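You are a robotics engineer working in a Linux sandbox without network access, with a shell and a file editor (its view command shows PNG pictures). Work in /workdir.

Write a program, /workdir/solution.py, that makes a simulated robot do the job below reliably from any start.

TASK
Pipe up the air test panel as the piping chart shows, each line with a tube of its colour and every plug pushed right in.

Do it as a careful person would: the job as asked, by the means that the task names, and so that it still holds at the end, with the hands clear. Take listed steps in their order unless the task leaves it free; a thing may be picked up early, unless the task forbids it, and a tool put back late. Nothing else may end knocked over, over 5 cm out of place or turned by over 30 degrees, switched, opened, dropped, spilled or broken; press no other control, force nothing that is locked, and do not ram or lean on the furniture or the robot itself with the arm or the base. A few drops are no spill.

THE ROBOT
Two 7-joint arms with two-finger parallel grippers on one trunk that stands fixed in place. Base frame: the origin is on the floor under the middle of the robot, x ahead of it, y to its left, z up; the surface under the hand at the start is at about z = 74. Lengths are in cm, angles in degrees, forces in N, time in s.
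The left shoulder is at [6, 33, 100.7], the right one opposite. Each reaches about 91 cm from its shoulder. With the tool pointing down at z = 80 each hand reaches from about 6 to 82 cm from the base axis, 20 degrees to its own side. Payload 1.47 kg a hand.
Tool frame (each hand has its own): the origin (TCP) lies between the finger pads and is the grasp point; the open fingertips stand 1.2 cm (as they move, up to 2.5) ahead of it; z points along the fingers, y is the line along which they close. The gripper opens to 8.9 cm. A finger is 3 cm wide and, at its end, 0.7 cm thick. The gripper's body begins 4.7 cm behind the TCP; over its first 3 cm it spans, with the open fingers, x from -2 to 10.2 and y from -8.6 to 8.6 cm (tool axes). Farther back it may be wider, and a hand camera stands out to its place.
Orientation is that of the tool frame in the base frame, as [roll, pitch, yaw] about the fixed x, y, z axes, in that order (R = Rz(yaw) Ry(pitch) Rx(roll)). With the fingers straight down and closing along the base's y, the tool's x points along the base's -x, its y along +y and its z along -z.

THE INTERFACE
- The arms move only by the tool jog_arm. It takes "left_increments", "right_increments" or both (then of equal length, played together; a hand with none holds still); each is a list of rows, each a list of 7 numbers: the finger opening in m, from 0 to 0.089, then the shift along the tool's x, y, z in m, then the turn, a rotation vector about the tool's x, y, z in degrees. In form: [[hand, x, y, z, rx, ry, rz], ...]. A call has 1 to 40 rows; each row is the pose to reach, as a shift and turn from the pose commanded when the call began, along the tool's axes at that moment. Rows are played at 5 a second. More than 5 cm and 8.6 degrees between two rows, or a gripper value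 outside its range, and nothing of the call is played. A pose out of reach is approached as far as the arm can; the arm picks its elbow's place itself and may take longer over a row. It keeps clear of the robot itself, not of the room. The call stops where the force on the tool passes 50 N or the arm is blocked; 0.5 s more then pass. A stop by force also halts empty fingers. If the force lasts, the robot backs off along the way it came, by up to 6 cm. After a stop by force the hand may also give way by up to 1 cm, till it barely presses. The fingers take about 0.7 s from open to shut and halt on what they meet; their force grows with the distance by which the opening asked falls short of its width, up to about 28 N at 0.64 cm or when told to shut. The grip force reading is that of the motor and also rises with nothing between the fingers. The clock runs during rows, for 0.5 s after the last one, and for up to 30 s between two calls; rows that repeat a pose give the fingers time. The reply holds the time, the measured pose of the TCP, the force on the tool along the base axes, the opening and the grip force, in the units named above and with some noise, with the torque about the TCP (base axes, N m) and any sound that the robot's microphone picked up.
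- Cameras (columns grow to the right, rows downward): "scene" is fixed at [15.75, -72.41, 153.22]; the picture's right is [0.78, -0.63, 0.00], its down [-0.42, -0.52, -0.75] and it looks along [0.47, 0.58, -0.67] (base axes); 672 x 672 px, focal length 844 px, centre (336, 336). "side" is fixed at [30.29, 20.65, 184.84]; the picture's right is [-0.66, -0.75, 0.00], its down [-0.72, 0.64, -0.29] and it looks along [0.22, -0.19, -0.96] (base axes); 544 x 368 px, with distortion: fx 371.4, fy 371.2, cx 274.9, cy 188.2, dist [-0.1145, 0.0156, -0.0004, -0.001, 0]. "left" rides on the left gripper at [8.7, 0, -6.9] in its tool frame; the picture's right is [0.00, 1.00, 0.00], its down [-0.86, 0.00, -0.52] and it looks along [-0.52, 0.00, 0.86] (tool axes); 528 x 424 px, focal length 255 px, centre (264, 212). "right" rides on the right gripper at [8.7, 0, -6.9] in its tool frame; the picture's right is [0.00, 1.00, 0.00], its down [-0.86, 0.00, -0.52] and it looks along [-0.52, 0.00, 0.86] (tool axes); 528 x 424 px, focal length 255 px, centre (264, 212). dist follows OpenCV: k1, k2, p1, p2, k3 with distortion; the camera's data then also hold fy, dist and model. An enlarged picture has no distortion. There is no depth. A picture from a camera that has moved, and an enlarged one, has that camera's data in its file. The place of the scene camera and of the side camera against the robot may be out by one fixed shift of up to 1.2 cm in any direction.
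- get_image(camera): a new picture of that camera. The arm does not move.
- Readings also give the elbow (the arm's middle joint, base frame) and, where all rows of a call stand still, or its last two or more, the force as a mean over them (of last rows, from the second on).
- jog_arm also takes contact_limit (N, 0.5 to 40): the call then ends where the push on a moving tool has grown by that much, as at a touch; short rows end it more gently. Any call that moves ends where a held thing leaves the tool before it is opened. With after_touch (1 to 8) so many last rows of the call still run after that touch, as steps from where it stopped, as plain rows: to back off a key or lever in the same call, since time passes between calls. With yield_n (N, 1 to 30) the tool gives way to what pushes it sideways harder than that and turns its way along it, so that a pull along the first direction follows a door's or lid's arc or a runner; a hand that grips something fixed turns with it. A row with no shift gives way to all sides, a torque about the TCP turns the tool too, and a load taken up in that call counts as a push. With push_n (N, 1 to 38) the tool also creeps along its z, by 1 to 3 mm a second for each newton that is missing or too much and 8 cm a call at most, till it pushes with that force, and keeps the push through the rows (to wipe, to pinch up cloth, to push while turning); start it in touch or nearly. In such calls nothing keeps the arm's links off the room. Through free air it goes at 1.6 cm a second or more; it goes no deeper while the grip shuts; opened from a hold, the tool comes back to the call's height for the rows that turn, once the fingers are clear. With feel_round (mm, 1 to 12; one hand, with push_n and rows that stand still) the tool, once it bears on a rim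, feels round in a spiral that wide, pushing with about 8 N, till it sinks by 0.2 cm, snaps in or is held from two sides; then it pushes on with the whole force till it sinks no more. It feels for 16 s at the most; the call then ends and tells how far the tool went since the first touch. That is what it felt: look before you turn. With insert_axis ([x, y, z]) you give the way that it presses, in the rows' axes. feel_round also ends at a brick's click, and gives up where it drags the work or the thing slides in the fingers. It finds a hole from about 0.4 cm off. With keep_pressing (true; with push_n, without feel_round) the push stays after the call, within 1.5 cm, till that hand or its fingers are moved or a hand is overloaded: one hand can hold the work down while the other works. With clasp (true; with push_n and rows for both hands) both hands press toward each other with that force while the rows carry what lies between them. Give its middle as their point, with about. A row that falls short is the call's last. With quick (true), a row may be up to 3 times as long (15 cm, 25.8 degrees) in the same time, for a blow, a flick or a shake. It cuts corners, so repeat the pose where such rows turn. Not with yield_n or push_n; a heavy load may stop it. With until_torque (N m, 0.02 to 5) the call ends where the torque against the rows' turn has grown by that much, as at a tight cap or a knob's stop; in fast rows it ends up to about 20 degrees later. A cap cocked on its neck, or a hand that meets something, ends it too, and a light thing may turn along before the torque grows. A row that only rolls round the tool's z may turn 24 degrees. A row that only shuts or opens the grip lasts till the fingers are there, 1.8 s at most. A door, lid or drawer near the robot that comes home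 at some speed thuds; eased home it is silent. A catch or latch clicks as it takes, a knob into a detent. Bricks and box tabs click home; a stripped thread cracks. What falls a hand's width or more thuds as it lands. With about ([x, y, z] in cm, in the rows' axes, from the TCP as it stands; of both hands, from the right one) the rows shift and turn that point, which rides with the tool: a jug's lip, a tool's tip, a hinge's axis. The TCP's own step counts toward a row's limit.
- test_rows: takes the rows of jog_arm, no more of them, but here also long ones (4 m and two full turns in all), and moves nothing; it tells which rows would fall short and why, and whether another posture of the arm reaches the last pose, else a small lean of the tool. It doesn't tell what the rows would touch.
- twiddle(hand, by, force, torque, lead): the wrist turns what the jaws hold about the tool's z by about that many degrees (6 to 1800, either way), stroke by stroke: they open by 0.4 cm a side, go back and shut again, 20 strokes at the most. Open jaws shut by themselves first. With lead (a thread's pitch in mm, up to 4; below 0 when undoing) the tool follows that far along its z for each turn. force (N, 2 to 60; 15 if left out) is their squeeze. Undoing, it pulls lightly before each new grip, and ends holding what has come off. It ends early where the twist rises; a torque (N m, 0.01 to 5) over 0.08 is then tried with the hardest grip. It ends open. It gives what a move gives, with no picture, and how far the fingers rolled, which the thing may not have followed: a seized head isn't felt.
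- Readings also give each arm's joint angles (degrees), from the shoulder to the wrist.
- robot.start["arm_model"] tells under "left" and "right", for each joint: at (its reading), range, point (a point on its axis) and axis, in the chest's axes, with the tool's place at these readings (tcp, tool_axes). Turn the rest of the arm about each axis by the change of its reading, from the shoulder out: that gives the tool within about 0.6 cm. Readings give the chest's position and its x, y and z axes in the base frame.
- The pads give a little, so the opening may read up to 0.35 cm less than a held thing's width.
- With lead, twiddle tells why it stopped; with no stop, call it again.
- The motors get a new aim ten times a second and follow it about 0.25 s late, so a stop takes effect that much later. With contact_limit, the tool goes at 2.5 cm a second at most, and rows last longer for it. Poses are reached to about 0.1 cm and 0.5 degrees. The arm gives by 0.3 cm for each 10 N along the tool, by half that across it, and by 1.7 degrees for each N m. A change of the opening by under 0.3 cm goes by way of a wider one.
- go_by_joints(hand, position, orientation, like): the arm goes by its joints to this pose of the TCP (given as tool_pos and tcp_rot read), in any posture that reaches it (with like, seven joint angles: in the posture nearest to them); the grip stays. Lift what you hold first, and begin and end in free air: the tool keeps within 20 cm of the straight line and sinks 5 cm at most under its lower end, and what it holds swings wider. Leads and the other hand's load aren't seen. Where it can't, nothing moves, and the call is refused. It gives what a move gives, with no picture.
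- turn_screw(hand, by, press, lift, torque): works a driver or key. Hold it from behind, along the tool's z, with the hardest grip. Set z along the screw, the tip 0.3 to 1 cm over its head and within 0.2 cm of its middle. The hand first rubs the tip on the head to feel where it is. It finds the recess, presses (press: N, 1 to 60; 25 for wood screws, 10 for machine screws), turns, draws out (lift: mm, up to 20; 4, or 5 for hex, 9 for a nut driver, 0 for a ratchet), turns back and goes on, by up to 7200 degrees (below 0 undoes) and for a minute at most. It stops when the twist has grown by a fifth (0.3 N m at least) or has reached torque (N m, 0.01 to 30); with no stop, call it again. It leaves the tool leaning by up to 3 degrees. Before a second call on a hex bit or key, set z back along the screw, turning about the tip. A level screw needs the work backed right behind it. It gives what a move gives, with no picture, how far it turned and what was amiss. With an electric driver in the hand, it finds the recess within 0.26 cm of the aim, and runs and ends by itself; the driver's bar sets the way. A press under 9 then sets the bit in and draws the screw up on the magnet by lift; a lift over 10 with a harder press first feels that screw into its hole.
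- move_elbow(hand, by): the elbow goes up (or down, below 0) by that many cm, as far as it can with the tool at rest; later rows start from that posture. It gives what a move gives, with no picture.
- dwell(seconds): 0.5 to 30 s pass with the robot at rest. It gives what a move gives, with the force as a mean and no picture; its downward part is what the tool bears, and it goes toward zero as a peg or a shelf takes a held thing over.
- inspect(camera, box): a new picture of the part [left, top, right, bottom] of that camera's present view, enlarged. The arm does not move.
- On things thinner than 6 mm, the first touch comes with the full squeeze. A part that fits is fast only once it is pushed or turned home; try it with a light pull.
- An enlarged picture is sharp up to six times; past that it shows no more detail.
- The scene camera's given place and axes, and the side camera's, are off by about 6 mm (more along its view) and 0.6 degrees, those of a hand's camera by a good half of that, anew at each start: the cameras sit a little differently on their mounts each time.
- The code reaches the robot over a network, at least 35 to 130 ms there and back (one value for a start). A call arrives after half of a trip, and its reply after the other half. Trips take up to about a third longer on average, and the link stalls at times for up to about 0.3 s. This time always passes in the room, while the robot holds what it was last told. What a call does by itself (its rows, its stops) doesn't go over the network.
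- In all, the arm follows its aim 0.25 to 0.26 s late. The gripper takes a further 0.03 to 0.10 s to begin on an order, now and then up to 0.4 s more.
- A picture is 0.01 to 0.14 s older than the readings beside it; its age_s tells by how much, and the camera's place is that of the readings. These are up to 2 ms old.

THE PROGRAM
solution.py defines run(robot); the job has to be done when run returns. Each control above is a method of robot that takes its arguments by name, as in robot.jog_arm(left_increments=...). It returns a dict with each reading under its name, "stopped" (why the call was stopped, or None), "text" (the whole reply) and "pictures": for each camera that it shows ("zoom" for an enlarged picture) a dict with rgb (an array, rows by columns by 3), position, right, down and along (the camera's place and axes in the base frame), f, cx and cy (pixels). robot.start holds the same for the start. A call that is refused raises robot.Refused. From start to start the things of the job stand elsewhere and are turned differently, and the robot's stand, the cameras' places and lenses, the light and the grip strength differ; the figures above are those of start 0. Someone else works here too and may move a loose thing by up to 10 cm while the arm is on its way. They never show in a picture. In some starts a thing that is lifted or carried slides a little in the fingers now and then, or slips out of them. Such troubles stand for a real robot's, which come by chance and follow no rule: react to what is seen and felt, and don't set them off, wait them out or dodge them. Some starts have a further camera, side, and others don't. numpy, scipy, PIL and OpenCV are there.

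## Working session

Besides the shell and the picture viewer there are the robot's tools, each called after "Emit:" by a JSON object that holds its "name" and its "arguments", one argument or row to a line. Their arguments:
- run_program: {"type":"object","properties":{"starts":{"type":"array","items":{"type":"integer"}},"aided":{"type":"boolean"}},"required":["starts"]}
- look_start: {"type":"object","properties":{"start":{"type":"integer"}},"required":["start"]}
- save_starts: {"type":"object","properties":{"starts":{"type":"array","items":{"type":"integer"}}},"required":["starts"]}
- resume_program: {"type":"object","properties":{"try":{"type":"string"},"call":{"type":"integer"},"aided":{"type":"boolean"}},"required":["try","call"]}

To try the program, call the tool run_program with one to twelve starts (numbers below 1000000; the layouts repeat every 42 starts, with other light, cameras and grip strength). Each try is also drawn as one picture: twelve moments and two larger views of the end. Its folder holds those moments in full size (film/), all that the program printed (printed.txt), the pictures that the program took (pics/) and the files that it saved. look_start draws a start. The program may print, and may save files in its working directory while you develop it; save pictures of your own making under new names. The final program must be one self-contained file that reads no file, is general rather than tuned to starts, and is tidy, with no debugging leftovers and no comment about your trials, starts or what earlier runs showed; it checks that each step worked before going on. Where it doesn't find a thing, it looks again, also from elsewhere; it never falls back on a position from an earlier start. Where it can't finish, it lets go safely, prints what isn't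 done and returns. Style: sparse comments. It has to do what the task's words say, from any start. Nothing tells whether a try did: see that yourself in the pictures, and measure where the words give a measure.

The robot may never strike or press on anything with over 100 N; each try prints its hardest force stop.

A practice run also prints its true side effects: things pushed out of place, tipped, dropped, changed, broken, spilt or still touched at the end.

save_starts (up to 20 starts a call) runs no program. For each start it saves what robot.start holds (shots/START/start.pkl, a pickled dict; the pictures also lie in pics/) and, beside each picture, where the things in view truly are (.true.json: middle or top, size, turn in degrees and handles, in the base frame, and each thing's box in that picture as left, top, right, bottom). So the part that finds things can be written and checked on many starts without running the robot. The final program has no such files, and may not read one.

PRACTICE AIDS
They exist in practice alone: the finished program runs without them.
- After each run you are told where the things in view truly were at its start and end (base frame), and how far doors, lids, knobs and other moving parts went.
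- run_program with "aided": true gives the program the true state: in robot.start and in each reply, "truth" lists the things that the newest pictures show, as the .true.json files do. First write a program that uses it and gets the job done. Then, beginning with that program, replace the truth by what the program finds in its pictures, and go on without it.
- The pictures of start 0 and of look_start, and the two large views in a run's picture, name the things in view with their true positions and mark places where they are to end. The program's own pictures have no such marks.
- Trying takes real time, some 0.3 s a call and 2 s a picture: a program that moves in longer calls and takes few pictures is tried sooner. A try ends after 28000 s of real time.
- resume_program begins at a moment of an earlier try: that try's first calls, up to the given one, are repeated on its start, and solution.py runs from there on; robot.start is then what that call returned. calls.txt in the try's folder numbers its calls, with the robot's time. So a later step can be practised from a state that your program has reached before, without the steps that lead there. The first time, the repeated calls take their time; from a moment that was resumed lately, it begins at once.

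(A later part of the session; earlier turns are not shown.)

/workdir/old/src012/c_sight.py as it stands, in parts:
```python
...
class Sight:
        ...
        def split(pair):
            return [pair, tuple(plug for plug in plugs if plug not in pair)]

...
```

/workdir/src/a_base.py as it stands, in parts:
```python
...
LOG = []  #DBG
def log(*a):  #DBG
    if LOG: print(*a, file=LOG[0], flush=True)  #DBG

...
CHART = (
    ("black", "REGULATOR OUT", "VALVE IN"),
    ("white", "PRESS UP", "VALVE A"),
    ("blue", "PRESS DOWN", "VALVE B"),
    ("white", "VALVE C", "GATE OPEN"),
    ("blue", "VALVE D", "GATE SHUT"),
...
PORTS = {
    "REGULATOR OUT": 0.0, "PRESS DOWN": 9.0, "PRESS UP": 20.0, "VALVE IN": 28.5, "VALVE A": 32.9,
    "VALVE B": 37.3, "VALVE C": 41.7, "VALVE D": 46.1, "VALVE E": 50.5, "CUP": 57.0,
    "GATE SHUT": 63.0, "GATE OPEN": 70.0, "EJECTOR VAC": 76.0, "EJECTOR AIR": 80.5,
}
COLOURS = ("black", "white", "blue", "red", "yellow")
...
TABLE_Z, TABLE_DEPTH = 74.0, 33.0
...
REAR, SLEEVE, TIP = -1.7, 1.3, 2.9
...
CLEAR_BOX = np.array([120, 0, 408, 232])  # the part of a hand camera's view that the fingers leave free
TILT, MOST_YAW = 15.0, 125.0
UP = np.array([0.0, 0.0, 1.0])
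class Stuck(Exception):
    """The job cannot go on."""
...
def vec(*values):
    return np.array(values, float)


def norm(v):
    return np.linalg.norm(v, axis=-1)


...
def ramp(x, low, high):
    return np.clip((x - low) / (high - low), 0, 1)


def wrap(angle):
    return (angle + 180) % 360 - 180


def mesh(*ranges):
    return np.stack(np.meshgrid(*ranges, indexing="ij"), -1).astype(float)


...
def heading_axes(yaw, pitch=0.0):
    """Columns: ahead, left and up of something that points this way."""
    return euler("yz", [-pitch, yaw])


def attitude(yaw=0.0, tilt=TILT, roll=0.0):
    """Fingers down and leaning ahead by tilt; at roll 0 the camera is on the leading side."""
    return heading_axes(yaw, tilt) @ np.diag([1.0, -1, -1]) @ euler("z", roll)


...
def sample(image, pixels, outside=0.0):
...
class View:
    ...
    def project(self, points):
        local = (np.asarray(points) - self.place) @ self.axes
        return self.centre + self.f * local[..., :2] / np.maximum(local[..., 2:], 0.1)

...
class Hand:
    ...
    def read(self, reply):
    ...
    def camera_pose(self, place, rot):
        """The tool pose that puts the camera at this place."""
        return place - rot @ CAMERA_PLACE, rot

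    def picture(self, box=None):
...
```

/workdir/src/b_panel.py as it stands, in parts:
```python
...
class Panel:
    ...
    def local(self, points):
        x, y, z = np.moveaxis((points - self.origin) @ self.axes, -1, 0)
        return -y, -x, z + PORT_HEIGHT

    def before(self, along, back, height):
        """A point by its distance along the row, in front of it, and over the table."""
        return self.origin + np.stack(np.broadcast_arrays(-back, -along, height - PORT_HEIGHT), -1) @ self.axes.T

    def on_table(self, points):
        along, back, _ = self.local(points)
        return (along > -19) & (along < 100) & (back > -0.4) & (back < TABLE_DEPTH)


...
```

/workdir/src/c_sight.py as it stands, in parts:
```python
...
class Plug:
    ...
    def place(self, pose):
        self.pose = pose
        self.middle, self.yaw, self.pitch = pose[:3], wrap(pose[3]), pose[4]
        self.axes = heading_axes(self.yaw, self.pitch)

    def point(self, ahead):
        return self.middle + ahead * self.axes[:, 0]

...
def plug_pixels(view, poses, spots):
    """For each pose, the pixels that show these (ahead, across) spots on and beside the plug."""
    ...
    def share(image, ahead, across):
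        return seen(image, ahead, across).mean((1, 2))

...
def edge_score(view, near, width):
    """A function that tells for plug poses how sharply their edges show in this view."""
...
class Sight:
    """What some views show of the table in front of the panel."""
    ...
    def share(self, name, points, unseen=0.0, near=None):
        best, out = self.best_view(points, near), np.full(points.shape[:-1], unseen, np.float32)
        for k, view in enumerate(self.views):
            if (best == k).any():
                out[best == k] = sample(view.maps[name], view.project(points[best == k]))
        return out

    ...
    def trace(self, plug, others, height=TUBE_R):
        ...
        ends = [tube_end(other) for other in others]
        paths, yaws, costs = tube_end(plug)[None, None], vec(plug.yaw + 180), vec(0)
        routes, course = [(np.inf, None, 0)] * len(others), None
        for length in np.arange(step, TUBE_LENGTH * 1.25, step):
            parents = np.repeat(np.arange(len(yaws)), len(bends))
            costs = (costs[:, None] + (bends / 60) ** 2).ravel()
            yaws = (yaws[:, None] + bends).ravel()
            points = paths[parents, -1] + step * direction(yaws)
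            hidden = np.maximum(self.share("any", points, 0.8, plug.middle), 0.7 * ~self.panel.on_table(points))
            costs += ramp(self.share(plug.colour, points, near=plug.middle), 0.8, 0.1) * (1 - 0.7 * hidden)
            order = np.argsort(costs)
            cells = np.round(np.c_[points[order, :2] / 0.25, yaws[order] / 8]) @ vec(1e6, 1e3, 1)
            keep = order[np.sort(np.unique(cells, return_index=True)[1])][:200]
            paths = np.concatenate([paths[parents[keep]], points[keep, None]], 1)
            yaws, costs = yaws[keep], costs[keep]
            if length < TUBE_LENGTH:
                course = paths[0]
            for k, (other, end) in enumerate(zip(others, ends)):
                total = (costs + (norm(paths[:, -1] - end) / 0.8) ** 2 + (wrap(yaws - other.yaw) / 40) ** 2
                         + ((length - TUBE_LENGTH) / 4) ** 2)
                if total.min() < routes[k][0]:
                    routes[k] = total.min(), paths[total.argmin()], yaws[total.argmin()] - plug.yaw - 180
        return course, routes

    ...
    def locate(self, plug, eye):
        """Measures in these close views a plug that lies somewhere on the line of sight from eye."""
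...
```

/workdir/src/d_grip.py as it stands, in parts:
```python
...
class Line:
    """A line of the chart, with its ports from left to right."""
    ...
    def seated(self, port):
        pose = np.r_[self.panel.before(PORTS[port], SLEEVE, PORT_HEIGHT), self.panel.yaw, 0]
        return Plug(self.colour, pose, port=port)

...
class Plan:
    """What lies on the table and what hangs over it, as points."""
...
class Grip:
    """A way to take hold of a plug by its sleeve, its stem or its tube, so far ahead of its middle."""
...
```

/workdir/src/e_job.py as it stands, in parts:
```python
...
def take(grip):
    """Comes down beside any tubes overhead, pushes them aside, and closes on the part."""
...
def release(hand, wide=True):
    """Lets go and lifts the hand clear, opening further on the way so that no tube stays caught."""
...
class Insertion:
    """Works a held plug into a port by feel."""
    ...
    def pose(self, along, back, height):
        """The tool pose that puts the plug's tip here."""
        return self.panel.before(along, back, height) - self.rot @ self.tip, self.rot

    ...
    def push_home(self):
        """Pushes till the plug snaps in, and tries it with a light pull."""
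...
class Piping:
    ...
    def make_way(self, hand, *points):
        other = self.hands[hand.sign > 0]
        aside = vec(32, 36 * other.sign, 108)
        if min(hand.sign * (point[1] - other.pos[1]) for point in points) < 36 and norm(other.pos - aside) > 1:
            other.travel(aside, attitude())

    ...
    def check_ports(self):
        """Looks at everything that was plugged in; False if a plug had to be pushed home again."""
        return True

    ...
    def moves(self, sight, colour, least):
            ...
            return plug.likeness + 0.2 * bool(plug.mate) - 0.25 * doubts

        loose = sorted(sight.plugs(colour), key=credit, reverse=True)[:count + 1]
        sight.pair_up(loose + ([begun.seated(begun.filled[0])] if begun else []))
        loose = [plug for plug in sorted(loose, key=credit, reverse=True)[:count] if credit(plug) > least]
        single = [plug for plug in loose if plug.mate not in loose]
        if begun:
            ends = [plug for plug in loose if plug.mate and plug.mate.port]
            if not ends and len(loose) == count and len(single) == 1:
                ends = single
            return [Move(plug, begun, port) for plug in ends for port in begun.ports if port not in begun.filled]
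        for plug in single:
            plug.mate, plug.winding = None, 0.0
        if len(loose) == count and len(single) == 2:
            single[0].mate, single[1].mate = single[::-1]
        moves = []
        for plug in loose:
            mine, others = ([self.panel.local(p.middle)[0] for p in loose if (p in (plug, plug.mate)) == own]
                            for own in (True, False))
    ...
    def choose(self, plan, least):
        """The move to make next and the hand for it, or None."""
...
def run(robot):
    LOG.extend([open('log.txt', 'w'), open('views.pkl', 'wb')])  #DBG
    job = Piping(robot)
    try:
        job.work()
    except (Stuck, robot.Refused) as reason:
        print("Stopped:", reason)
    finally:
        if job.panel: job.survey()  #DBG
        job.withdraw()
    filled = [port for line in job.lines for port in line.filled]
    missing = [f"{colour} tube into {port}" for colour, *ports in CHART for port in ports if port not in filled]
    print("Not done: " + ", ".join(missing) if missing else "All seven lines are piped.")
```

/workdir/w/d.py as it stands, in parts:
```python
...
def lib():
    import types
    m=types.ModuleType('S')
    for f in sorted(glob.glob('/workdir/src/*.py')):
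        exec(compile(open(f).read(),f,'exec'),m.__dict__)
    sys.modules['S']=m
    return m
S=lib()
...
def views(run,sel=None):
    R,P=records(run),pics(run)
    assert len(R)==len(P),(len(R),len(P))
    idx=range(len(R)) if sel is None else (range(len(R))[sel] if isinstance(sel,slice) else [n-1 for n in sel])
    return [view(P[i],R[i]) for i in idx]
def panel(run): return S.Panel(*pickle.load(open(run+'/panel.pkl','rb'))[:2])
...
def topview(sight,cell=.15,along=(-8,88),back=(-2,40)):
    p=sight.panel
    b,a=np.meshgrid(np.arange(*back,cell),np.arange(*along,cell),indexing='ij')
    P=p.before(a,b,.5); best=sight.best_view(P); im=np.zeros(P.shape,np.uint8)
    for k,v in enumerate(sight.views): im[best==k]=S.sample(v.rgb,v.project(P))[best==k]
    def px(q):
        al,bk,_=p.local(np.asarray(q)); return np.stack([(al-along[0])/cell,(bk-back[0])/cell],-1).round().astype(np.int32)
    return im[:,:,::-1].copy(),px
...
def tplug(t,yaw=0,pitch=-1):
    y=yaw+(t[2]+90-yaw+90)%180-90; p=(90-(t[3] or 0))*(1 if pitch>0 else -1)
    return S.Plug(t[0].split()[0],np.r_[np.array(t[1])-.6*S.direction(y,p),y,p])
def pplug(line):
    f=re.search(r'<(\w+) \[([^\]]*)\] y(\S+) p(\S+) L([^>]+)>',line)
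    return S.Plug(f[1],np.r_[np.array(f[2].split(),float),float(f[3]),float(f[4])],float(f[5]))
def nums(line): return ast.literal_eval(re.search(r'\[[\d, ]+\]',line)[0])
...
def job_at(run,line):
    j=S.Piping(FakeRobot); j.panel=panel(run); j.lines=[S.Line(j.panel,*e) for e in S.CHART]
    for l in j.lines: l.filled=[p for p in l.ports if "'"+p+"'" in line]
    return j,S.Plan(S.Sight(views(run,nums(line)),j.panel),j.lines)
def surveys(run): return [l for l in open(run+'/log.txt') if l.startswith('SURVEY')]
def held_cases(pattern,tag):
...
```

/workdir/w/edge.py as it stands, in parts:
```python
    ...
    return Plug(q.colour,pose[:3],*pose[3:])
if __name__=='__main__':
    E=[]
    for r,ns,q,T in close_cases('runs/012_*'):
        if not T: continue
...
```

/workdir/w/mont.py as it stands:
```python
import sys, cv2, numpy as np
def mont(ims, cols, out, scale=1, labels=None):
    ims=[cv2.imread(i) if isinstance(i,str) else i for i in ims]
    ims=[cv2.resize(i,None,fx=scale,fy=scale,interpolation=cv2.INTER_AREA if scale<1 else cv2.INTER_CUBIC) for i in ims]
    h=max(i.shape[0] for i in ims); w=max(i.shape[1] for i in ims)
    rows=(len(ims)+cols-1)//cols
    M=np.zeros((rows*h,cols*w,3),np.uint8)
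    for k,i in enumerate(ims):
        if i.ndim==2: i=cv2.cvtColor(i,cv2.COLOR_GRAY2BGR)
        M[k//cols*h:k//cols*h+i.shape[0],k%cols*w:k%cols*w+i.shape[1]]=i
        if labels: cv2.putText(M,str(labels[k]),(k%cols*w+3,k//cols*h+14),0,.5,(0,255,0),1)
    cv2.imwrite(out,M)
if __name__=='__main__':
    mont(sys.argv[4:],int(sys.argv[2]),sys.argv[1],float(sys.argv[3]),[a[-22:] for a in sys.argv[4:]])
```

```bash
cd /workdir && cat > w/ed.py <<'EOF'
def sub(f,*pairs):
    f='/workdir/src/'+{'a':'a_base','b':'b_panel','c':'c_sight','d':'d_grip','e':'e_job'}[f]+'.py'
    s=open(f).read()
    for a,b in zip(pairs[::2],pairs[1::2]):
        if isinstance(a,tuple):
            assert s.count(a[0])==1,(s.count(a[0]),a[0])
            i=s.index(a[0]); j=s.index(a[1],i+1); s=s[:i]+b+s[j:]
        else:
            assert s.count(a)==1,(s.count(a),a)
            s=s.replace(a,b)
    open(f,'w').write(s)
EOF
./py - <<'EOF'
from ed import sub
sub('c','''            hidden = np.maximum(self.share("any", points, 0.8, plug.middle), 0.7 * ~self.panel.on_table(points))
''','''            hidden = np.maximum(self.share("any", points, near=plug.middle), self.panel.local(points)[1] > TABLE_DEPTH)
''','''            yaws, costs = yaws[keep], costs[keep]
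''','''            doubled = (norm(paths[:, :-3] - paths[:, -1:]) < 0.6).any(1)
            yaws, costs = yaws[keep], costs[keep] + 0.6 * doubled
''')
sub('e','''            if not ends and len(loose) == count and len(single) == 1:
                ends = single
''','''            if not ends and len(loose) == count and len(single) == 1 and not single[0].mate:
                ends = single
''')
from d import *
from S import *
import io
for r in sorted(glob.glob('runs/012_*')):
    b=io.StringIO(); S.LOG[:]=[b]
    j,plan=job_at(r,surveys(r)[0]); ch=j.choose(plan,.6)
    print(r,[(l.split()[1][1:3],l.split()[-1] and float(re.search(r'L([\d.]+)>',l)[1]),min(eval(l[l.index('> ')+2:]) or [0])) for l in b.getvalue().splitlines() if 'links' in l]); print('  ',ch[0].note)
S.LOG.clear()
E=[]
for r in sorted(glob.glob('runs/012_*'))[:2]:
    p=panel(r); L=open(r+'/log.txt').readlines()
    for i,line in enumerate(L):
        if line.startswith('SURVEY'): sv=line
        if line.startswith('HANDLE'): q=pplug(line); q.place(np.r_[q.point(-.6),q.yaw,0])
        if line.startswith('CLOSE'): ns=nums(line)
        if line.startswith('   fitted'):
            t=ast.literal_eval(line[line.index('> ')+2:])
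            if not t or not t[0][0].startswith(q.colour): continue
            eye=min((v.place for v in views(r,nums(sv))),key=lambda e:norm(e-q.middle))
            sg=Sight(views(r,ns),p); t0=time.time(); sg.views.append(sg.views[0]); sg.locate(q,eye); T=tplug(t[0],q.yaw,q.pitch)
            E.append([COLOURS.index(q.colour),*((q.middle-T.middle)@T.axes),wrap(q.yaw-T.yaw),q.pitch,T.pitch,T.middle[2]-74,q.likeness,time.time()-t0])
E=np.array(E); print(len(E),np.median(E,0),E.std(0)); print(E[(abs(E[:,1:4])>.2).any(1)|(abs(E[:,5]-E[:,6])>4)|(E[:,8]<.65)])
EOF
```

```text
runs/012_start0 [('bl', 0.86, 0.7), ('bl', 0.82, 0.7), ('bl', 0.39, 8.0), ('wh', 0.95, 0.8), ('wh', 0.94, 0.9), ('wh', 0.72, 8.3), ('wh', 0.72, 8.3), ('bl', 1.0, 1.1), ('bl', 1.0, 0.8), ('bl', 1.0, 0.8), ('bl', 0.76, 1.2), ('re', 1.0, 3.3), ('re', 0.99, 4.0), ('ye', 1.0, 0.8), ('ye', 1.0, 0.9)]
   (1.0, <blue [53.33 16.35 74.69] y13.6 p0.0 L1.00>, 'PRESS DOWN', 0.0, <sleeve DIRECT left [53.04 16.28 74.69] y14 t15.0 open2.9 a-0.3 rooms[1.95 1.95] entry[0. 0.] c1.0>)
runs/012_start17 [('bl', 0.82, 0.7), ('bl', 0.8, 0.7), ('bl', 0.58, 40.4), ('wh', 0.95, 0.8), ('wh', 0.95, 0.9), ('wh', 0.94, 1.0), ('wh', 0.92, 1.0), ('bl', 0.91, 78.8), ('bl', 0.88, 77.9), ('bl', 0.8, 1.1), ('bl', 0.8, 1.1), ('re', 1.0, 0.8), ('re', 1.0, 0.8), ('ye', 1.0, 2.0), ('ye', 1.0, 2.1), ('ye', 0.52, 9.7)]
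   (1.0, <white [ 54.2  -22.87  74.63] y-19.0 p0.0 L0.92>, 'GATE OPEN', 0.0, <sleeve DIRECT right [ 53.92 -22.77  74.63] y-19 t15.0 open2.9 a-0.3 rooms[1.95 1.95] entry[0. 0.] c1.0>)
runs/012_start21 [('bl', 0.86, 1.6), ('bl', 0.59, 38.1), ('bl', 0.55, 1.7), ('wh', 0.95, 0.8), ('wh', 0.95, 0.8), ('wh', 0.95, 1.3), ('wh', 0.94, 1.3), ('bl', 1.0, 0.6), ('bl', 1.0, 0.7), ('bl', 1.0, 0.8), ('bl', 1.0, 0.8), ('re', 1.0, 1.5), ('re', 1.0, 1.6), ('ye', 1.0, 2.2), ('ye', 1.0, 2.1)]
   (1.1, <white [ 56.21 -29.69  74.69] y20.0 p0.0 L0.95>, 'GATE OPEN', 0.0, <sleeve DIRECT right [ 55.93 -29.79  74.69] y20 t15.0 open2.8 a-0.3 rooms[1.48 1.95] entry[0. 0.] c1.1>)
runs/012_start7 [('bl', 0.94, 104.9), ('bl', 0.92, 114.5), ('wh', 0.95, 0.8), ('wh', 0.95, 0.9), ('wh', 0.93, 0.8), ('wh', 0.9, 0.8), ('bl', 1.0, 0.8), ('bl', 1.0, 1.8), ('bl', 1.0, 0.8), ('bl', 1.0, 1.4), ('re', 1.0, 0.8), ('re', 1.0, 0.8), ('ye', 1.0, 0.7), ('ye', 1.0, 0.7), ('ye', 0.4, 30.7)]
   (1.1, <red [ 56.27 -38.99  74.69] y6.2 p0.0 L1.00>, 'EJECTOR AIR', 0.0, <sleeve DIRECT right [ 56.11 -39.01  74.69] y6 t22.0 open2.9 a-0.2 rooms[1.95 1.95] entry[0. 0.] c1.1>)
46 [ 1.    0.02  0.02 -0.01  0.    0.    0.    0.7   0.92  0.23] [0.71 0.09 0.06 0.55 3.96 5.66 5.07 0.26 0.09 0.03]
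[[  1.     0.02  -0.02   0.1    1.2   -4.86   0.     0.7    0.82   0.31]
 [  2.    -0.43   0.02  -0.15  -4.4   -6.4   -7.     0.87   0.76   0.28]
 [  1.    -0.39   0.2    3.72 -19.32   7.58   0.     0.7    0.77   0.25]
 [  1.    -0.     0.     0.03   0.64   4.48   0.     0.7    0.9    0.22]]
```

```bash
cd /workdir && sed -i 's/^CAP = .*#DBG/CAP = 190  #DBG/' src/e_job.py && ./mk
```

```text
(no output)
```

Emit:
{"name": "run_program", "arguments": {
  "starts": [0,8],
  "aided": true
}}

```text
start 0: the program ran to its end; ended at 244 s after 144 calls; force stops 0; side effects: none; picture: runs/015_start0/film.png
truly, at the start (base frame, cm): black air tube middle [50.7, 9.3, 75.1]; black plug middle [62.5, 7.4, 74.7], turned -112.0 degrees; black plug middle [60.7, 2.9, 74.7], turned -112.0 degrees; white air tube middle [49.8, 31.2, 74.4]; white plug middle [61.5, 33.9, 74.7], turned -88.0 degrees; white plug middle [61.7, 29.1, 74.7], turned -88.0 degrees; blue air tube middle [42.8, -16.5, 74.4]; blue plug middle [54.5, -13.6, 74.7], turned -88.0 degrees; blue plug middle [54.6, -18.3, 74.7], turned -87.0 degrees; white air tube middle [41.7, -28.6, 74.8]; white plug middle [50.0, -20.3, 74.7], turned -57.0 degrees; white plug middle [51.5, -22.1, 74.7], turned -44.0 degrees; blue air tube middle [43.0, 11.4, 74.4]; blue plug middle [53.9, 16.5, 74.7], turned -77.0 degrees; blue plug middle [55.0, 11.8, 74.7], turned -77.0 degrees; red air tube middle [42.9, -30.6, 74.7]
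truly, at the end (base frame, cm): black air tube middle [51.7, 10.3, 74.4]; black plug middle [63.2, 7.0, 74.8], turned -120.0 degrees; black plug middle [60.6, 2.8, 74.7], turned -118.0 degrees; white air tube middle [49.8, 31.2, 74.4]; white plug middle [61.5, 33.9, 74.7], turned -88.0 degrees; white plug middle [61.7, 29.1, 74.7], turned -88.0 degrees; blue air tube middle [43.7, -15.6, 74.4]; blue plug middle [54.8, -12.2, 74.7], turned -83.0 degrees; blue plug middle [55.3, -13.7, 74.7], turned -71.0 degrees; white air tube middle [56.4, -21.3, 77.5]; white plug middle [65.4, -7.2, 78.8], turned -89.0 degrees; white plug middle [65.4, -35.5, 78.8], turned -91.0 degrees; blue air tube middle [56.4, 11.3, 77.4]; blue plug middle [65.4, 25.5, 78.8], turned -89.0 degrees; blue plug middle [65.4, -2.8, 78.8], turned -90.0 degrees; red air tube middle [39.6, -31.6, 74.4]
Stopped: cap
Not done: black tube into REGULATOR OUT, black tube into VALVE IN, white tube into PRESS UP, white tube into VALVE A, blue tube into VALVE D, blue tube into GATE SHUT, red tube into VALVE E, red tube into EJECTOR AIR, yellow tube into CUP, yellow tube into EJECTOR VAC

start 8: the program ran to its end; ended at 194 s after 118 calls; force stops 0; side effects: none; picture: runs/015_start8/film.png
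truly, at the start (base frame, cm): black air tube middle [43.6, 16.4, 74.9]; black plug middle [53.9, 11.6, 74.8], turned 72.0 degrees; black plug middle [50.9, 7.4, 74.7], turned 33.0 degrees; white air tube middle [37.0, 29.7, 74.5]; white plug middle [47.8, 33.8, 74.9], turned 118.0 degrees; white plug middle [48.4, 30.6, 74.7], turned 88.0 degrees; blue air tube middle [42.5, -3.3, 75.2]; blue plug middle [53.0, -7.7, 74.7], turned 75.0 degrees; blue plug middle [51.1, -11.0, 74.8], turned 41.0 degrees; white air tube middle [34.6, -17.5, 74.4]; white plug middle [46.6, -16.1, 74.7], turned -95.0 degrees; white plug middle [46.2, -20.9, 74.7], turned -95.0 degrees; blue air tube middle [38.6, 18.6, 74.6]; blue plug middle [50.0, 22.2, 74.7], turned -81.0 degrees; blue plug middle [50.1, 20.4, 74.7], turned -72.0 degrees; red air tube middle [31.1, -26.8, 74.4]
truly, at the end (base frame, cm): black air tube middle [43.6, 16.4, 74.9]; black plug middle [53.9, 11.6, 74.8], turned 72.0 degrees; black plug middle [50.9, 7.4, 74.7], turned 33.0 degrees; white air tube middle [37.0, 29.7, 74.5]; white plug middle [47.8, 33.8, 74.9], turned 118.0 degrees; white plug middle [48.4, 30.6, 74.7], turned 88.0 degrees; blue air tube middle [42.5, -3.3, 75.2]; blue plug middle [53.0, -7.7, 74.7], turned 75.0 degrees; blue plug middle [51.1, -11.0, 74.8], turned 41.0 degrees; white air tube middle [51.4, -16.3, 77.4]; white plug middle [60.4, -2.2, 78.8], turned -89.0 degrees; white plug middle [60.3, -30.5, 78.8], turned -92.0 degrees; blue air tube middle [38.6, 18.6, 74.6]; blue plug middle [50.0, 22.2, 74.7], turned -81.0 degrees; blue plug middle [50.1, 20.4, 74.7], turned -72.0 degrees; red air tube middle [46.8, -38.3, 75.7]
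Stopped: cap
Not done: black tube into REGULATOR OUT, black tube into VALVE IN, white tube into PRESS UP, white tube into VALVE A, blue tube into PRESS DOWN, blue tube into VALVE B, blue tube into VALVE D, blue tube into GATE SHUT, red tube into VALVE E, yellow tube into CUP, yellow tube into EJECTOR VAC
```

```bash
cd /workdir; cat > w/su.py <<'EOF'
# compact summary: su.py RUNGLOB [-v]
from d import *
SH=lambda p:p.split()[-1]
def ops(r):
    out=[];sv=None
    for line in open(r+'/log.txt'):
        if line.startswith('SURVEY'): sv=line; out.append(dict(sv=line,L=[]))
        elif out: out[-1]['L'].append(line)
    return out
def get(o,k): return [l for l in o['L'] if l.lstrip().startswith(k)]
if __name__=='__main__':
  for r in sorted(glob.glob(sys.argv[1]),key=lambda r:int(r.split('start')[1].split('_')[0])):
    s=[]
    for i,o in enumerate(ops(r)):
        h=get(o,'HANDLE'); txt=''.join(o['L'])
        if not h: t=f'{i}:-'
        else:
            t=f'{i}:'+SH(re.search(r'> (.*) (left|right) tries',h[0])[1])
            g=get(o,'grip')
            if g and 'None' not in g[0]:
                if 'shift' in g[0]: t+='~'+g[0].split()[1][1:3]
                if 'entry[0. 0.]' not in g[0]: t+='^'
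            if get(o,'SETBACK'): t+='!'+'_'.join(get(o,'SETBACK')[0].split()[-2:])
            n=len(get(o,'nudge'))
            if n>13: t+=f'(n{n})'
            if 'snap False' in txt: t+='(nosnap)'
        for w in ('pop','thud','refused','RESEAT','EMPTY','SLID'):
            if w in txt: t+='['+w+']'
        s.append(t)
    clock=re.findall(r'\n    \. (\S+)',open(r+'/log.txt').read())[-1]
    pr=open(r+'/printed.txt').read()
    print(r.split('start')[1],clock,'OK' if 'All seven' in pr else 'FAIL '+pr[:40].replace('\n',' '),' '.join(s))
EOF
cat > w/tv.py <<'EOF'
# top views of surveys: tv.py RUNNO start:i,j,k ...
from su import *
ims=[];lab=[]
for a in sys.argv[2:]:
    st,ks=a.split(':'); r=f'runs/{sys.argv[1]}_start{st}'; O=ops(r); p=panel(r)
    for k in (range(len(O)) if ks=='' else eval('['+ks+']')):
        V=views(r,nums(O[k]['sv'])); sg=S.Sight.__new__(S.Sight); sg.views=V; sg.panel=p
        ims.append(topview(sg,.18,back=(-4,36))[0]); lab.append(f'{st}:{k}')
mont(ims,3,'/tmp/a.png',1,lab)
EOF
./py w/su.py 'runs/015*'; ./py w/tv.py 015 0: 8:; grep -E "HANDLE|fitted|grip|down|PUSHED|HELD" runs/015_start0/log.txt | cut -c1-200;  grep -E "nudge" runs/015_start0/log.txt | head -24
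```

```text
0 244.2 FAIL Stopped: cap Not done: black tube into R 0:DOWN 1:B^ 2:OPEN 3:C 4:-
8 194.5 FAIL Stopped: cap Not done: black tube into R 0:OPEN 1:C(n14) 2:AIR 3:-
HANDLE 34.9 <blue [53.38 16.41 74.69] y13.6 p0.0 L1.00> PRESS DOWN left tries 0
   fitted <blue [53.32 16.35 74.69] y13.3 p-0.0 L1.00> [('blue plug', [53.9, 16.5, 74.7], -77.0, 90)]
   grip <sleeve DIRECT left [53.03 16.29 74.69] y13 t15.0 open2.9 a-0.3 rooms[1.95 1.95] entry[0. 0.] c1.0>
   down [-0.11  0.   -0.08] [-0.4  0.4 -0.2]
   HELD ready 18 tip [64.77 25.56 78.75] [('blue plug', [62.4, 25.5, 78.8], -90.0, 90)]
   PUSHED snap True depth 1.65 pull -6.0 [ 1.64 -0.   -0.03]
HANDLE 89.7 <blue [58.73 12.17 74.69] y-43.4 p0.0 L1.00> VALVE B left tries 0
   fitted <blue [58.72 12.11 74.69] y-42.0 p-0.0 L1.00> [('blue plug', [59.2, 11.7, 74.7], -133.0, 90)]
   grip <sleeve DIRECT left [58.5  12.32 74.69] y-42 t15.0 open2.4 a-0.3 rooms[1.95 0.99] entry[-1.41 -0.07] c2.3>
   down [-0.11 -0.02 -0.03] [0.2 0.2 0.1]
   HELD ready 24 tip [64.7  -2.86 78.84] [('blue plug', [62.4, -2.8, 78.9], -90.0, 90)]
   PUSHED snap True depth 1.6 pull -3.6 [ 1.6  -0.01 -0.03]
HANDLE 142.6 <white [ 51.16 -22.57  74.69] y46.4 p0.0 L0.95> GATE OPEN right tries 0
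   fitted <white [ 51.14 -22.55  74.69] y46.1 p-0.0 L0.94> [('white plug', [51.5, -22.1, 74.7], -44.0, 90)]
   grip <sleeve DIRECT right [ 50.94 -22.77  74.69] y46 t15.0 open2.4 a-0.3 rooms[1.08 1.95] entry[0. 0.] c1.3>
   down [ 0.01 -0.08 -0.02] [-0.1 -0.2  0.2]
   HELD ready 30 tip [ 64.96 -35.5   78.92] [('white plug', [62.6, -35.5, 78.9], -90.0, 91)]
   PUSHED snap True depth 1.66 pull -4.4 [ 1.64 -0.01 -0.06]
HANDLE 190.5 <white [ 57.97 -20.93  74.69] y46.4 p0.0 L0.96> VALVE C right tries 0
   fitted <white [ 57.96 -20.89  74.69] y46.9 p-0.0 L0.91> [('white plug', [58.3, -20.5, 74.7], -43.0, 90)]
   grip <sleeve DIRECT right [ 57.76 -21.11  74.69] y47 t15.0 open2.9 a-0.3 rooms[1.95 1.95] entry[0. 0.] c1.2>
   down [ 0.04 -0.17 -0.03] [0.  0.1 0.4]
   HELD ready 36 tip [64.99 -7.44 78.63] [('white plug', [62.7, -7.4, 78.6], -90.0, 90)]
   PUSHED snap True depth 1.66 pull -5.1 [ 1.65 -0.03 -0.05]
   nudge [-0.39  0.14 -0.11] [-0.23 -0.1  -0.05] 1.39 
   nudge [-0.36 -0.01  0.01] [ 0.08  0.04 -0.06] 1.39 
   nudge [ 0.28 -0.05 -0.02] [-0.51  0.38 -0.18] 1.39 
   nudge [ 0.51 -0.   -0.02] [-2.79  0.9  -0.19] 1.39 
   nudge [ 0.83 -0.01 -0.02] [-3.56  0.53 -0.05] 1.39 
   nudge [ 1.14 -0.02 -0.01] [-8.87  0.84  2.01] 1.39 
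   nudge [ 1.44 -0.02 -0.08] [-11.63   1.53   2.77] 1.39 
   nudge [ 1.65 -0.   -0.09] [-14.49   1.51   4.46] 1.39 snap
   nudge [ 1.64 -0.   -0.03] [ 6.05 -0.48 -5.65] 1.39 snap
   nudge [ 1.64  0.01 -0.04] [-1.38 -1.12 -2.08] 1.39 snap
   nudge [-0.41 -0.01  0.  ] [ 0.05  0.55 -0.25] 1.35 snap
   nudge [ 0.32 -0.02  0.  ] [-0.37  0.93 -0.14] 1.35 snap
   nudge [ 0.51 -0.02 -0.01] [-3.91  2.46  2.66] 1.35 snap
   nudge [ 0.93 -0.02 -0.02] [-3.32  2.14  1.05] 1.35 snap
   nudge [ 1.11  0.   -0.02] [-9.15  4.9   3.99] 1.35 snap
   nudge [ 1.4  -0.01 -0.03] [-11.37   3.84   3.93] 1.35 snap
   nudge [ 1.6  -0.01 -0.04] [-12.97   4.23   3.04] 1.35 snapsnap
   nudge [ 1.6  -0.01 -0.03] [ 3.6  -4.29 -3.56] 1.35 snapsnap
   nudge [ 1.6   0.   -0.03] [-3.65 -0.46 -0.88] 1.35 snapsnap
   nudge [-0.43 -0.03 -0.07] [ 0.1  -0.14 -0.11] 1.42 
   nudge [ 0.25 -0.   -0.03] [-3.5  -0.35  1.47] 1.42 
   nudge [ 0.62  0.02 -0.04] [-4.62 -0.19  3.02] 1.42 
   nudge [ 1.    0.01 -0.05] [-3.36  0.57  1.23] 1.42 
   nudge [ 1.14  0.   -0.04] [-8.66 -0.02  2.91] 1.42 
```

View /tmp/a.png

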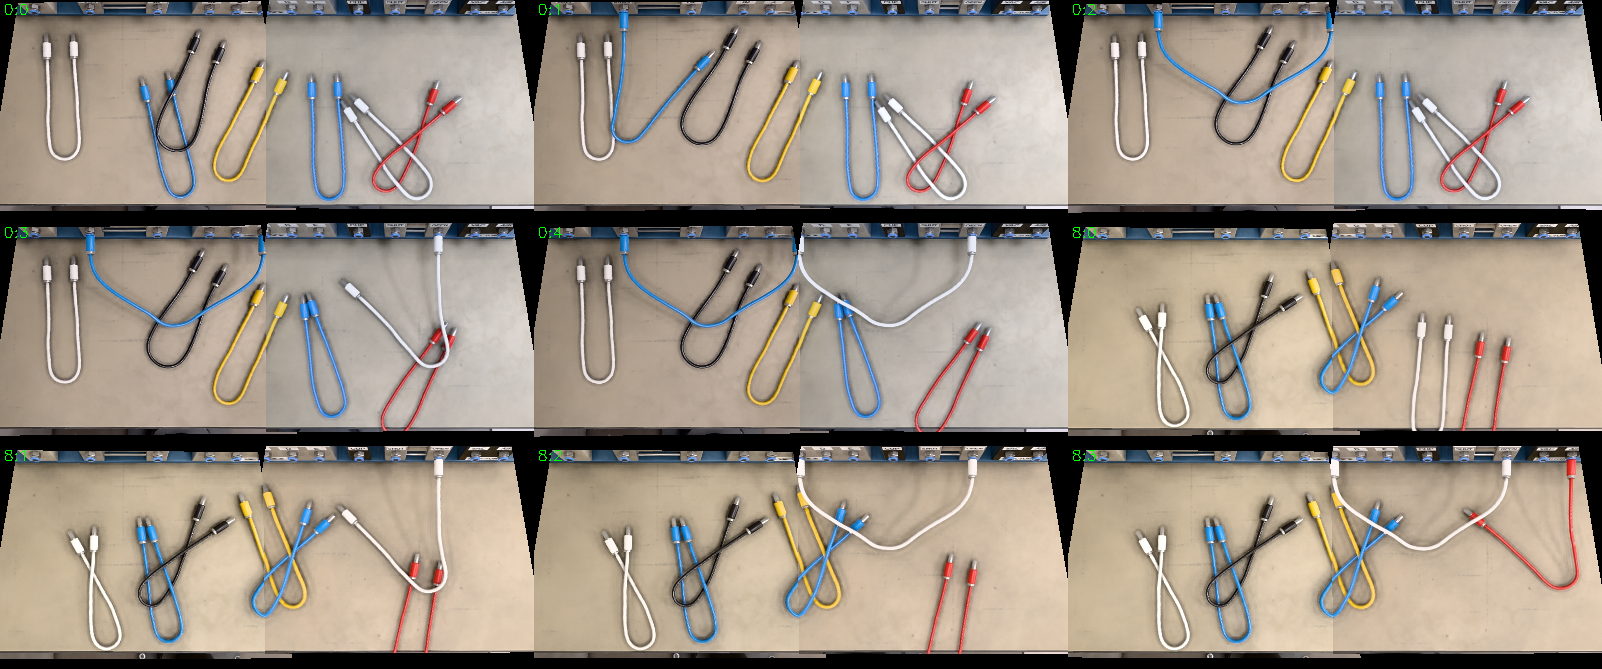

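```bash
cd /workdir && ./py - <<'EOF'
from ed import sub
sub('c','''    def clouds(self):''','''    def standing_out(self, plug):
        """How far a plug that should be seated stands out of its port, or None if it is not there."""
        outs = np.arange(-0.2, 1.7, 0.04)
        poses = plug.pose - np.outer(outs, [*plug.axes[:, 0], 0, 0])
        spots = mesh(np.arange(0.2 - SLEEVE, 0.9, 0.2), [-0.45, 0, 0.45])
        filled = np.min([sample(view.maps[plug.colour], plug_pixels(view, poses, spots)).mean((1, 2))
                         for view in self.views], 0)
        sharpness = np.mean([edge_score(view, plug.middle, 0.06)(poses) for view in self.views], 0)
        best = (sharpness + 0.2 * filled).argmax()
        log('   SEAT', plug.port, plug.colour, round(outs[best], 2), round(filled[best], 2), round(sharpness[best], 2), [v.n for v in self.views])  #DBG
        return outs[best] if filled[best] > 0.4 else None

    def clouds(self):''')
sub('e',('    def check_ports(self):','    # -----'),'''    def check_ports(self):
        """Looks at everything that was plugged in; False if a plug had to be pushed home again."""
        for first, last in ((0, 20), (28, 42), (46, 63), (70, 81)):
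            group = [(line, port) for line in self.lines for port in line.filled if first <= PORTS[port] <= last]
            if not group:
                continue
            hand, views = self.hands[first > 42], []
            self.make_way(hand, self.panel.before(first, 0, 0), self.panel.before(last, 0, 0))
            for side, go in ((-1, hand.travel), (1, hand.move)):
                place = self.panel.before((first + last) / 2 + 3.5 * side, 2, 27)
                go(*hand.camera_pose(place, attitude(self.panel.yaw)))
                views.append(hand.picture(CLEAR_BOX - side * vec(40, 0, 40, 0)))
            sight = Sight(views, self.panel)
            for line, port in group:
                out = sight.standing_out(line.seated(port))
                if out is None:
                    log('EMPTY', port)  #DBG
                    line.filled.remove(port)
                elif out > 0.22:
                    self.push_again(Plan(sight, []), hand, line, port, out)
                    return False
        return True

''','''    def put_back(self, grip):''','''    def push_again(self, plan, hand, line, port, out):
        log('RESEAT', port, out)  #DBG
        self.pushes[port] += 1
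        if self.pushes[port] > 3:
            line.filled.remove(port)
            raise Stuck(f"the plug in {port} does not stay in")
        plug = line.seated(port)
        plug.place(np.r_[plug.point(-out), plug.pose[3:]])
        grip = Grip(plan, hand, "sleeve", -0.3, plug.point(-0.3), plug.yaw, TILT)
        with suppress(Setback):
            take(grip)
            Insertion(self.panel, grip, plug, port).push_home()
        release(hand, wide=False)

    def put_back(self, grip):''','''        self.tries = dict.fromkeys(PORTS, 0)
''','''        self.tries, self.pushes = Counter(), Counter()
''','CAP = 190','CAP = 1150')
sub('a','from functools import lru_cache\n','from collections import Counter\nfrom contextlib import suppress\nfrom functools import lru_cache\n')
EOF
./mk; ./py - <<'EOF'
from su import *
from S import *
r='runs/015_start0'; o=ops(r)[1]; p=panel(r); sg=Sight(views(r,nums(get(o,'CLOSE')[0])),p)
S.LOG.append(sys.stdout); print(sg.standing_out(Line(p,*CHART[2]).seated('PRESS DOWN')))
pl=Plan(sg,[]); j=Piping(FakeRobot); q=Line(p,*CHART[2]).seated('PRESS DOWN'); print(Grip(pl,j.hands[0],'sleeve',-.3,q.point(-.3),q.yaw,TILT))
EOF
cat > w/cl.py <<'EOF'
# close views with height clouds: cl.py RUNNO start:i,j ... (env H=0: no height picture; A=1: add after picture)
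from su import *
from S import *
ims=[];lab=[]; H=int(os.environ.get('H',1)); A=int(os.environ.get('A',0))
for a in sys.argv[2:]:
    st,ks=a.split(':'); r=f'runs/{sys.argv[1]}_start{st}'; O=ops(r); p=panel(r)
    for k in eval('['+ks+']'):
        o=O[k]; ns=nums(get(o,'CLOSE')[int(os.environ.get('C',-1))]); V=views(r,ns); v=V[0]; im=v.rgb[:,:,::-1].copy()
        for key,col in (('HANDLE',(0,0,255)),('fitted',(255,0,255))):
            q=pplug(get(o,key)[0]); cv2.arrowedLine(im,v.project(q.point(-1.3)).astype(int),v.project(q.point(2.9)).astype(int),col,1,tipLength=.15)
        g=get(o,'grip'); m=g and re.search(r'\[([^\]]*)\] y(\S+) t\S+ open(\S+).*entry\[([^\]]*)\]',g[0])
        if m:
            G=np.array(m[1].split(),float); Ax=heading_axes(float(m[2])); w=float(m[3])/2; E=np.r_[np.array(m[4].split(),float),0]
            for s in (1,-1): cv2.polylines(im,[v.project(G+np.array([[-1.5,s*w,0],[1.5,s*w,0],[1.5,s*(w+.7),0],[-1.5,s*(w+.7),0]])@Ax.T).astype(np.int32)],True,(0,255,0),1)
            if norm(E): cv2.polylines(im,[v.project(G+E+3*UP+np.array([[-1.5,1.4,0],[1.5,1.4,0],[1.5,-1.4,0],[-1.5,-1.4,0]])@Ax.T).astype(np.int32)],True,(0,128,255),1)
        ims.append(im); lab.append(f'{st}:{k} z{q.middle[2]-74:.1f} p{q.pitch:.0f} L{q.likeness}')
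        if H:
            c=np.concatenate(list(Sight(V,p).clouds().values())); h=np.zeros_like(im)
            col=cv2.applyColorMap(np.clip((c[:,2]-74)/6*255,0,255).astype(np.uint8)[:,None],cv2.COLORMAP_JET)[:,0]
            for px,cc in zip(v.project(c).astype(int),col): cv2.circle(h,px,2,cc.tolist(),-1)
            ims.append(h); lab.append('')
        if A: ims.append(views(r,[ns[0]+1])[0].rgb[:,:,::-1].copy()); lab.append('')
mont(ims,6,'/tmp/a.png',float(os.environ.get('Z',.55)),lab)
EOF
./py w/cl.py 015 0:1,2,3
```

```text
   SEAT PRESS DOWN blue -0.2 0.0 0.0 [23, 22, 21]
None
    . 0.0 l [ 36.68  13.73 109.25] [-180.0, 0.0, 180.0] F [ 1.4  0.5 -0.1] gap 8.91 el 40.87 [  61  -25  -23  118   -9   85 -139] 
    . 0.0 r [ 35.88 -15.7  109.81] [180.0, 0.0, 180.0] F [0.7 0.4 0.7] gap 8.88 el -43.04 [  64  -29  -25  120  -12   87 -138] 
<sleeve DIRECT left [64.46 25.5  78.79] y0 t15.0 open2.9 a-0.3 rooms[1.95 1.95] entry[0. 0.] cinf>
```

View /tmp/a.png

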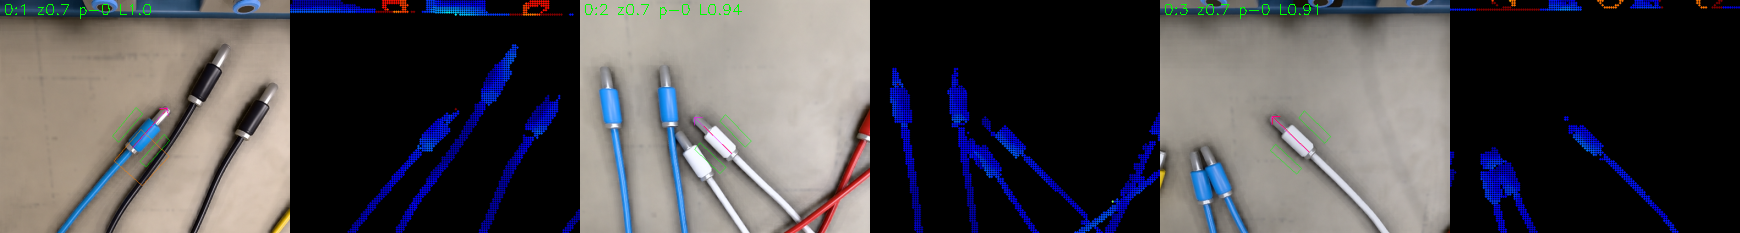

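```bash
cd /workdir && ./py - <<'EOF'
from ed import sub
sub('c','best = gaussian_filter(agreed, (0.7, 2.5, 2.5)).argmax(0)','best = (gaussian_filter(agreed, (0.7, 2.5, 2.5)) - 0.2 * ramp(heights, 1, 3)[:, None, None]).argmax(0)')
EOF
./mk
```

```text
(no output)
```

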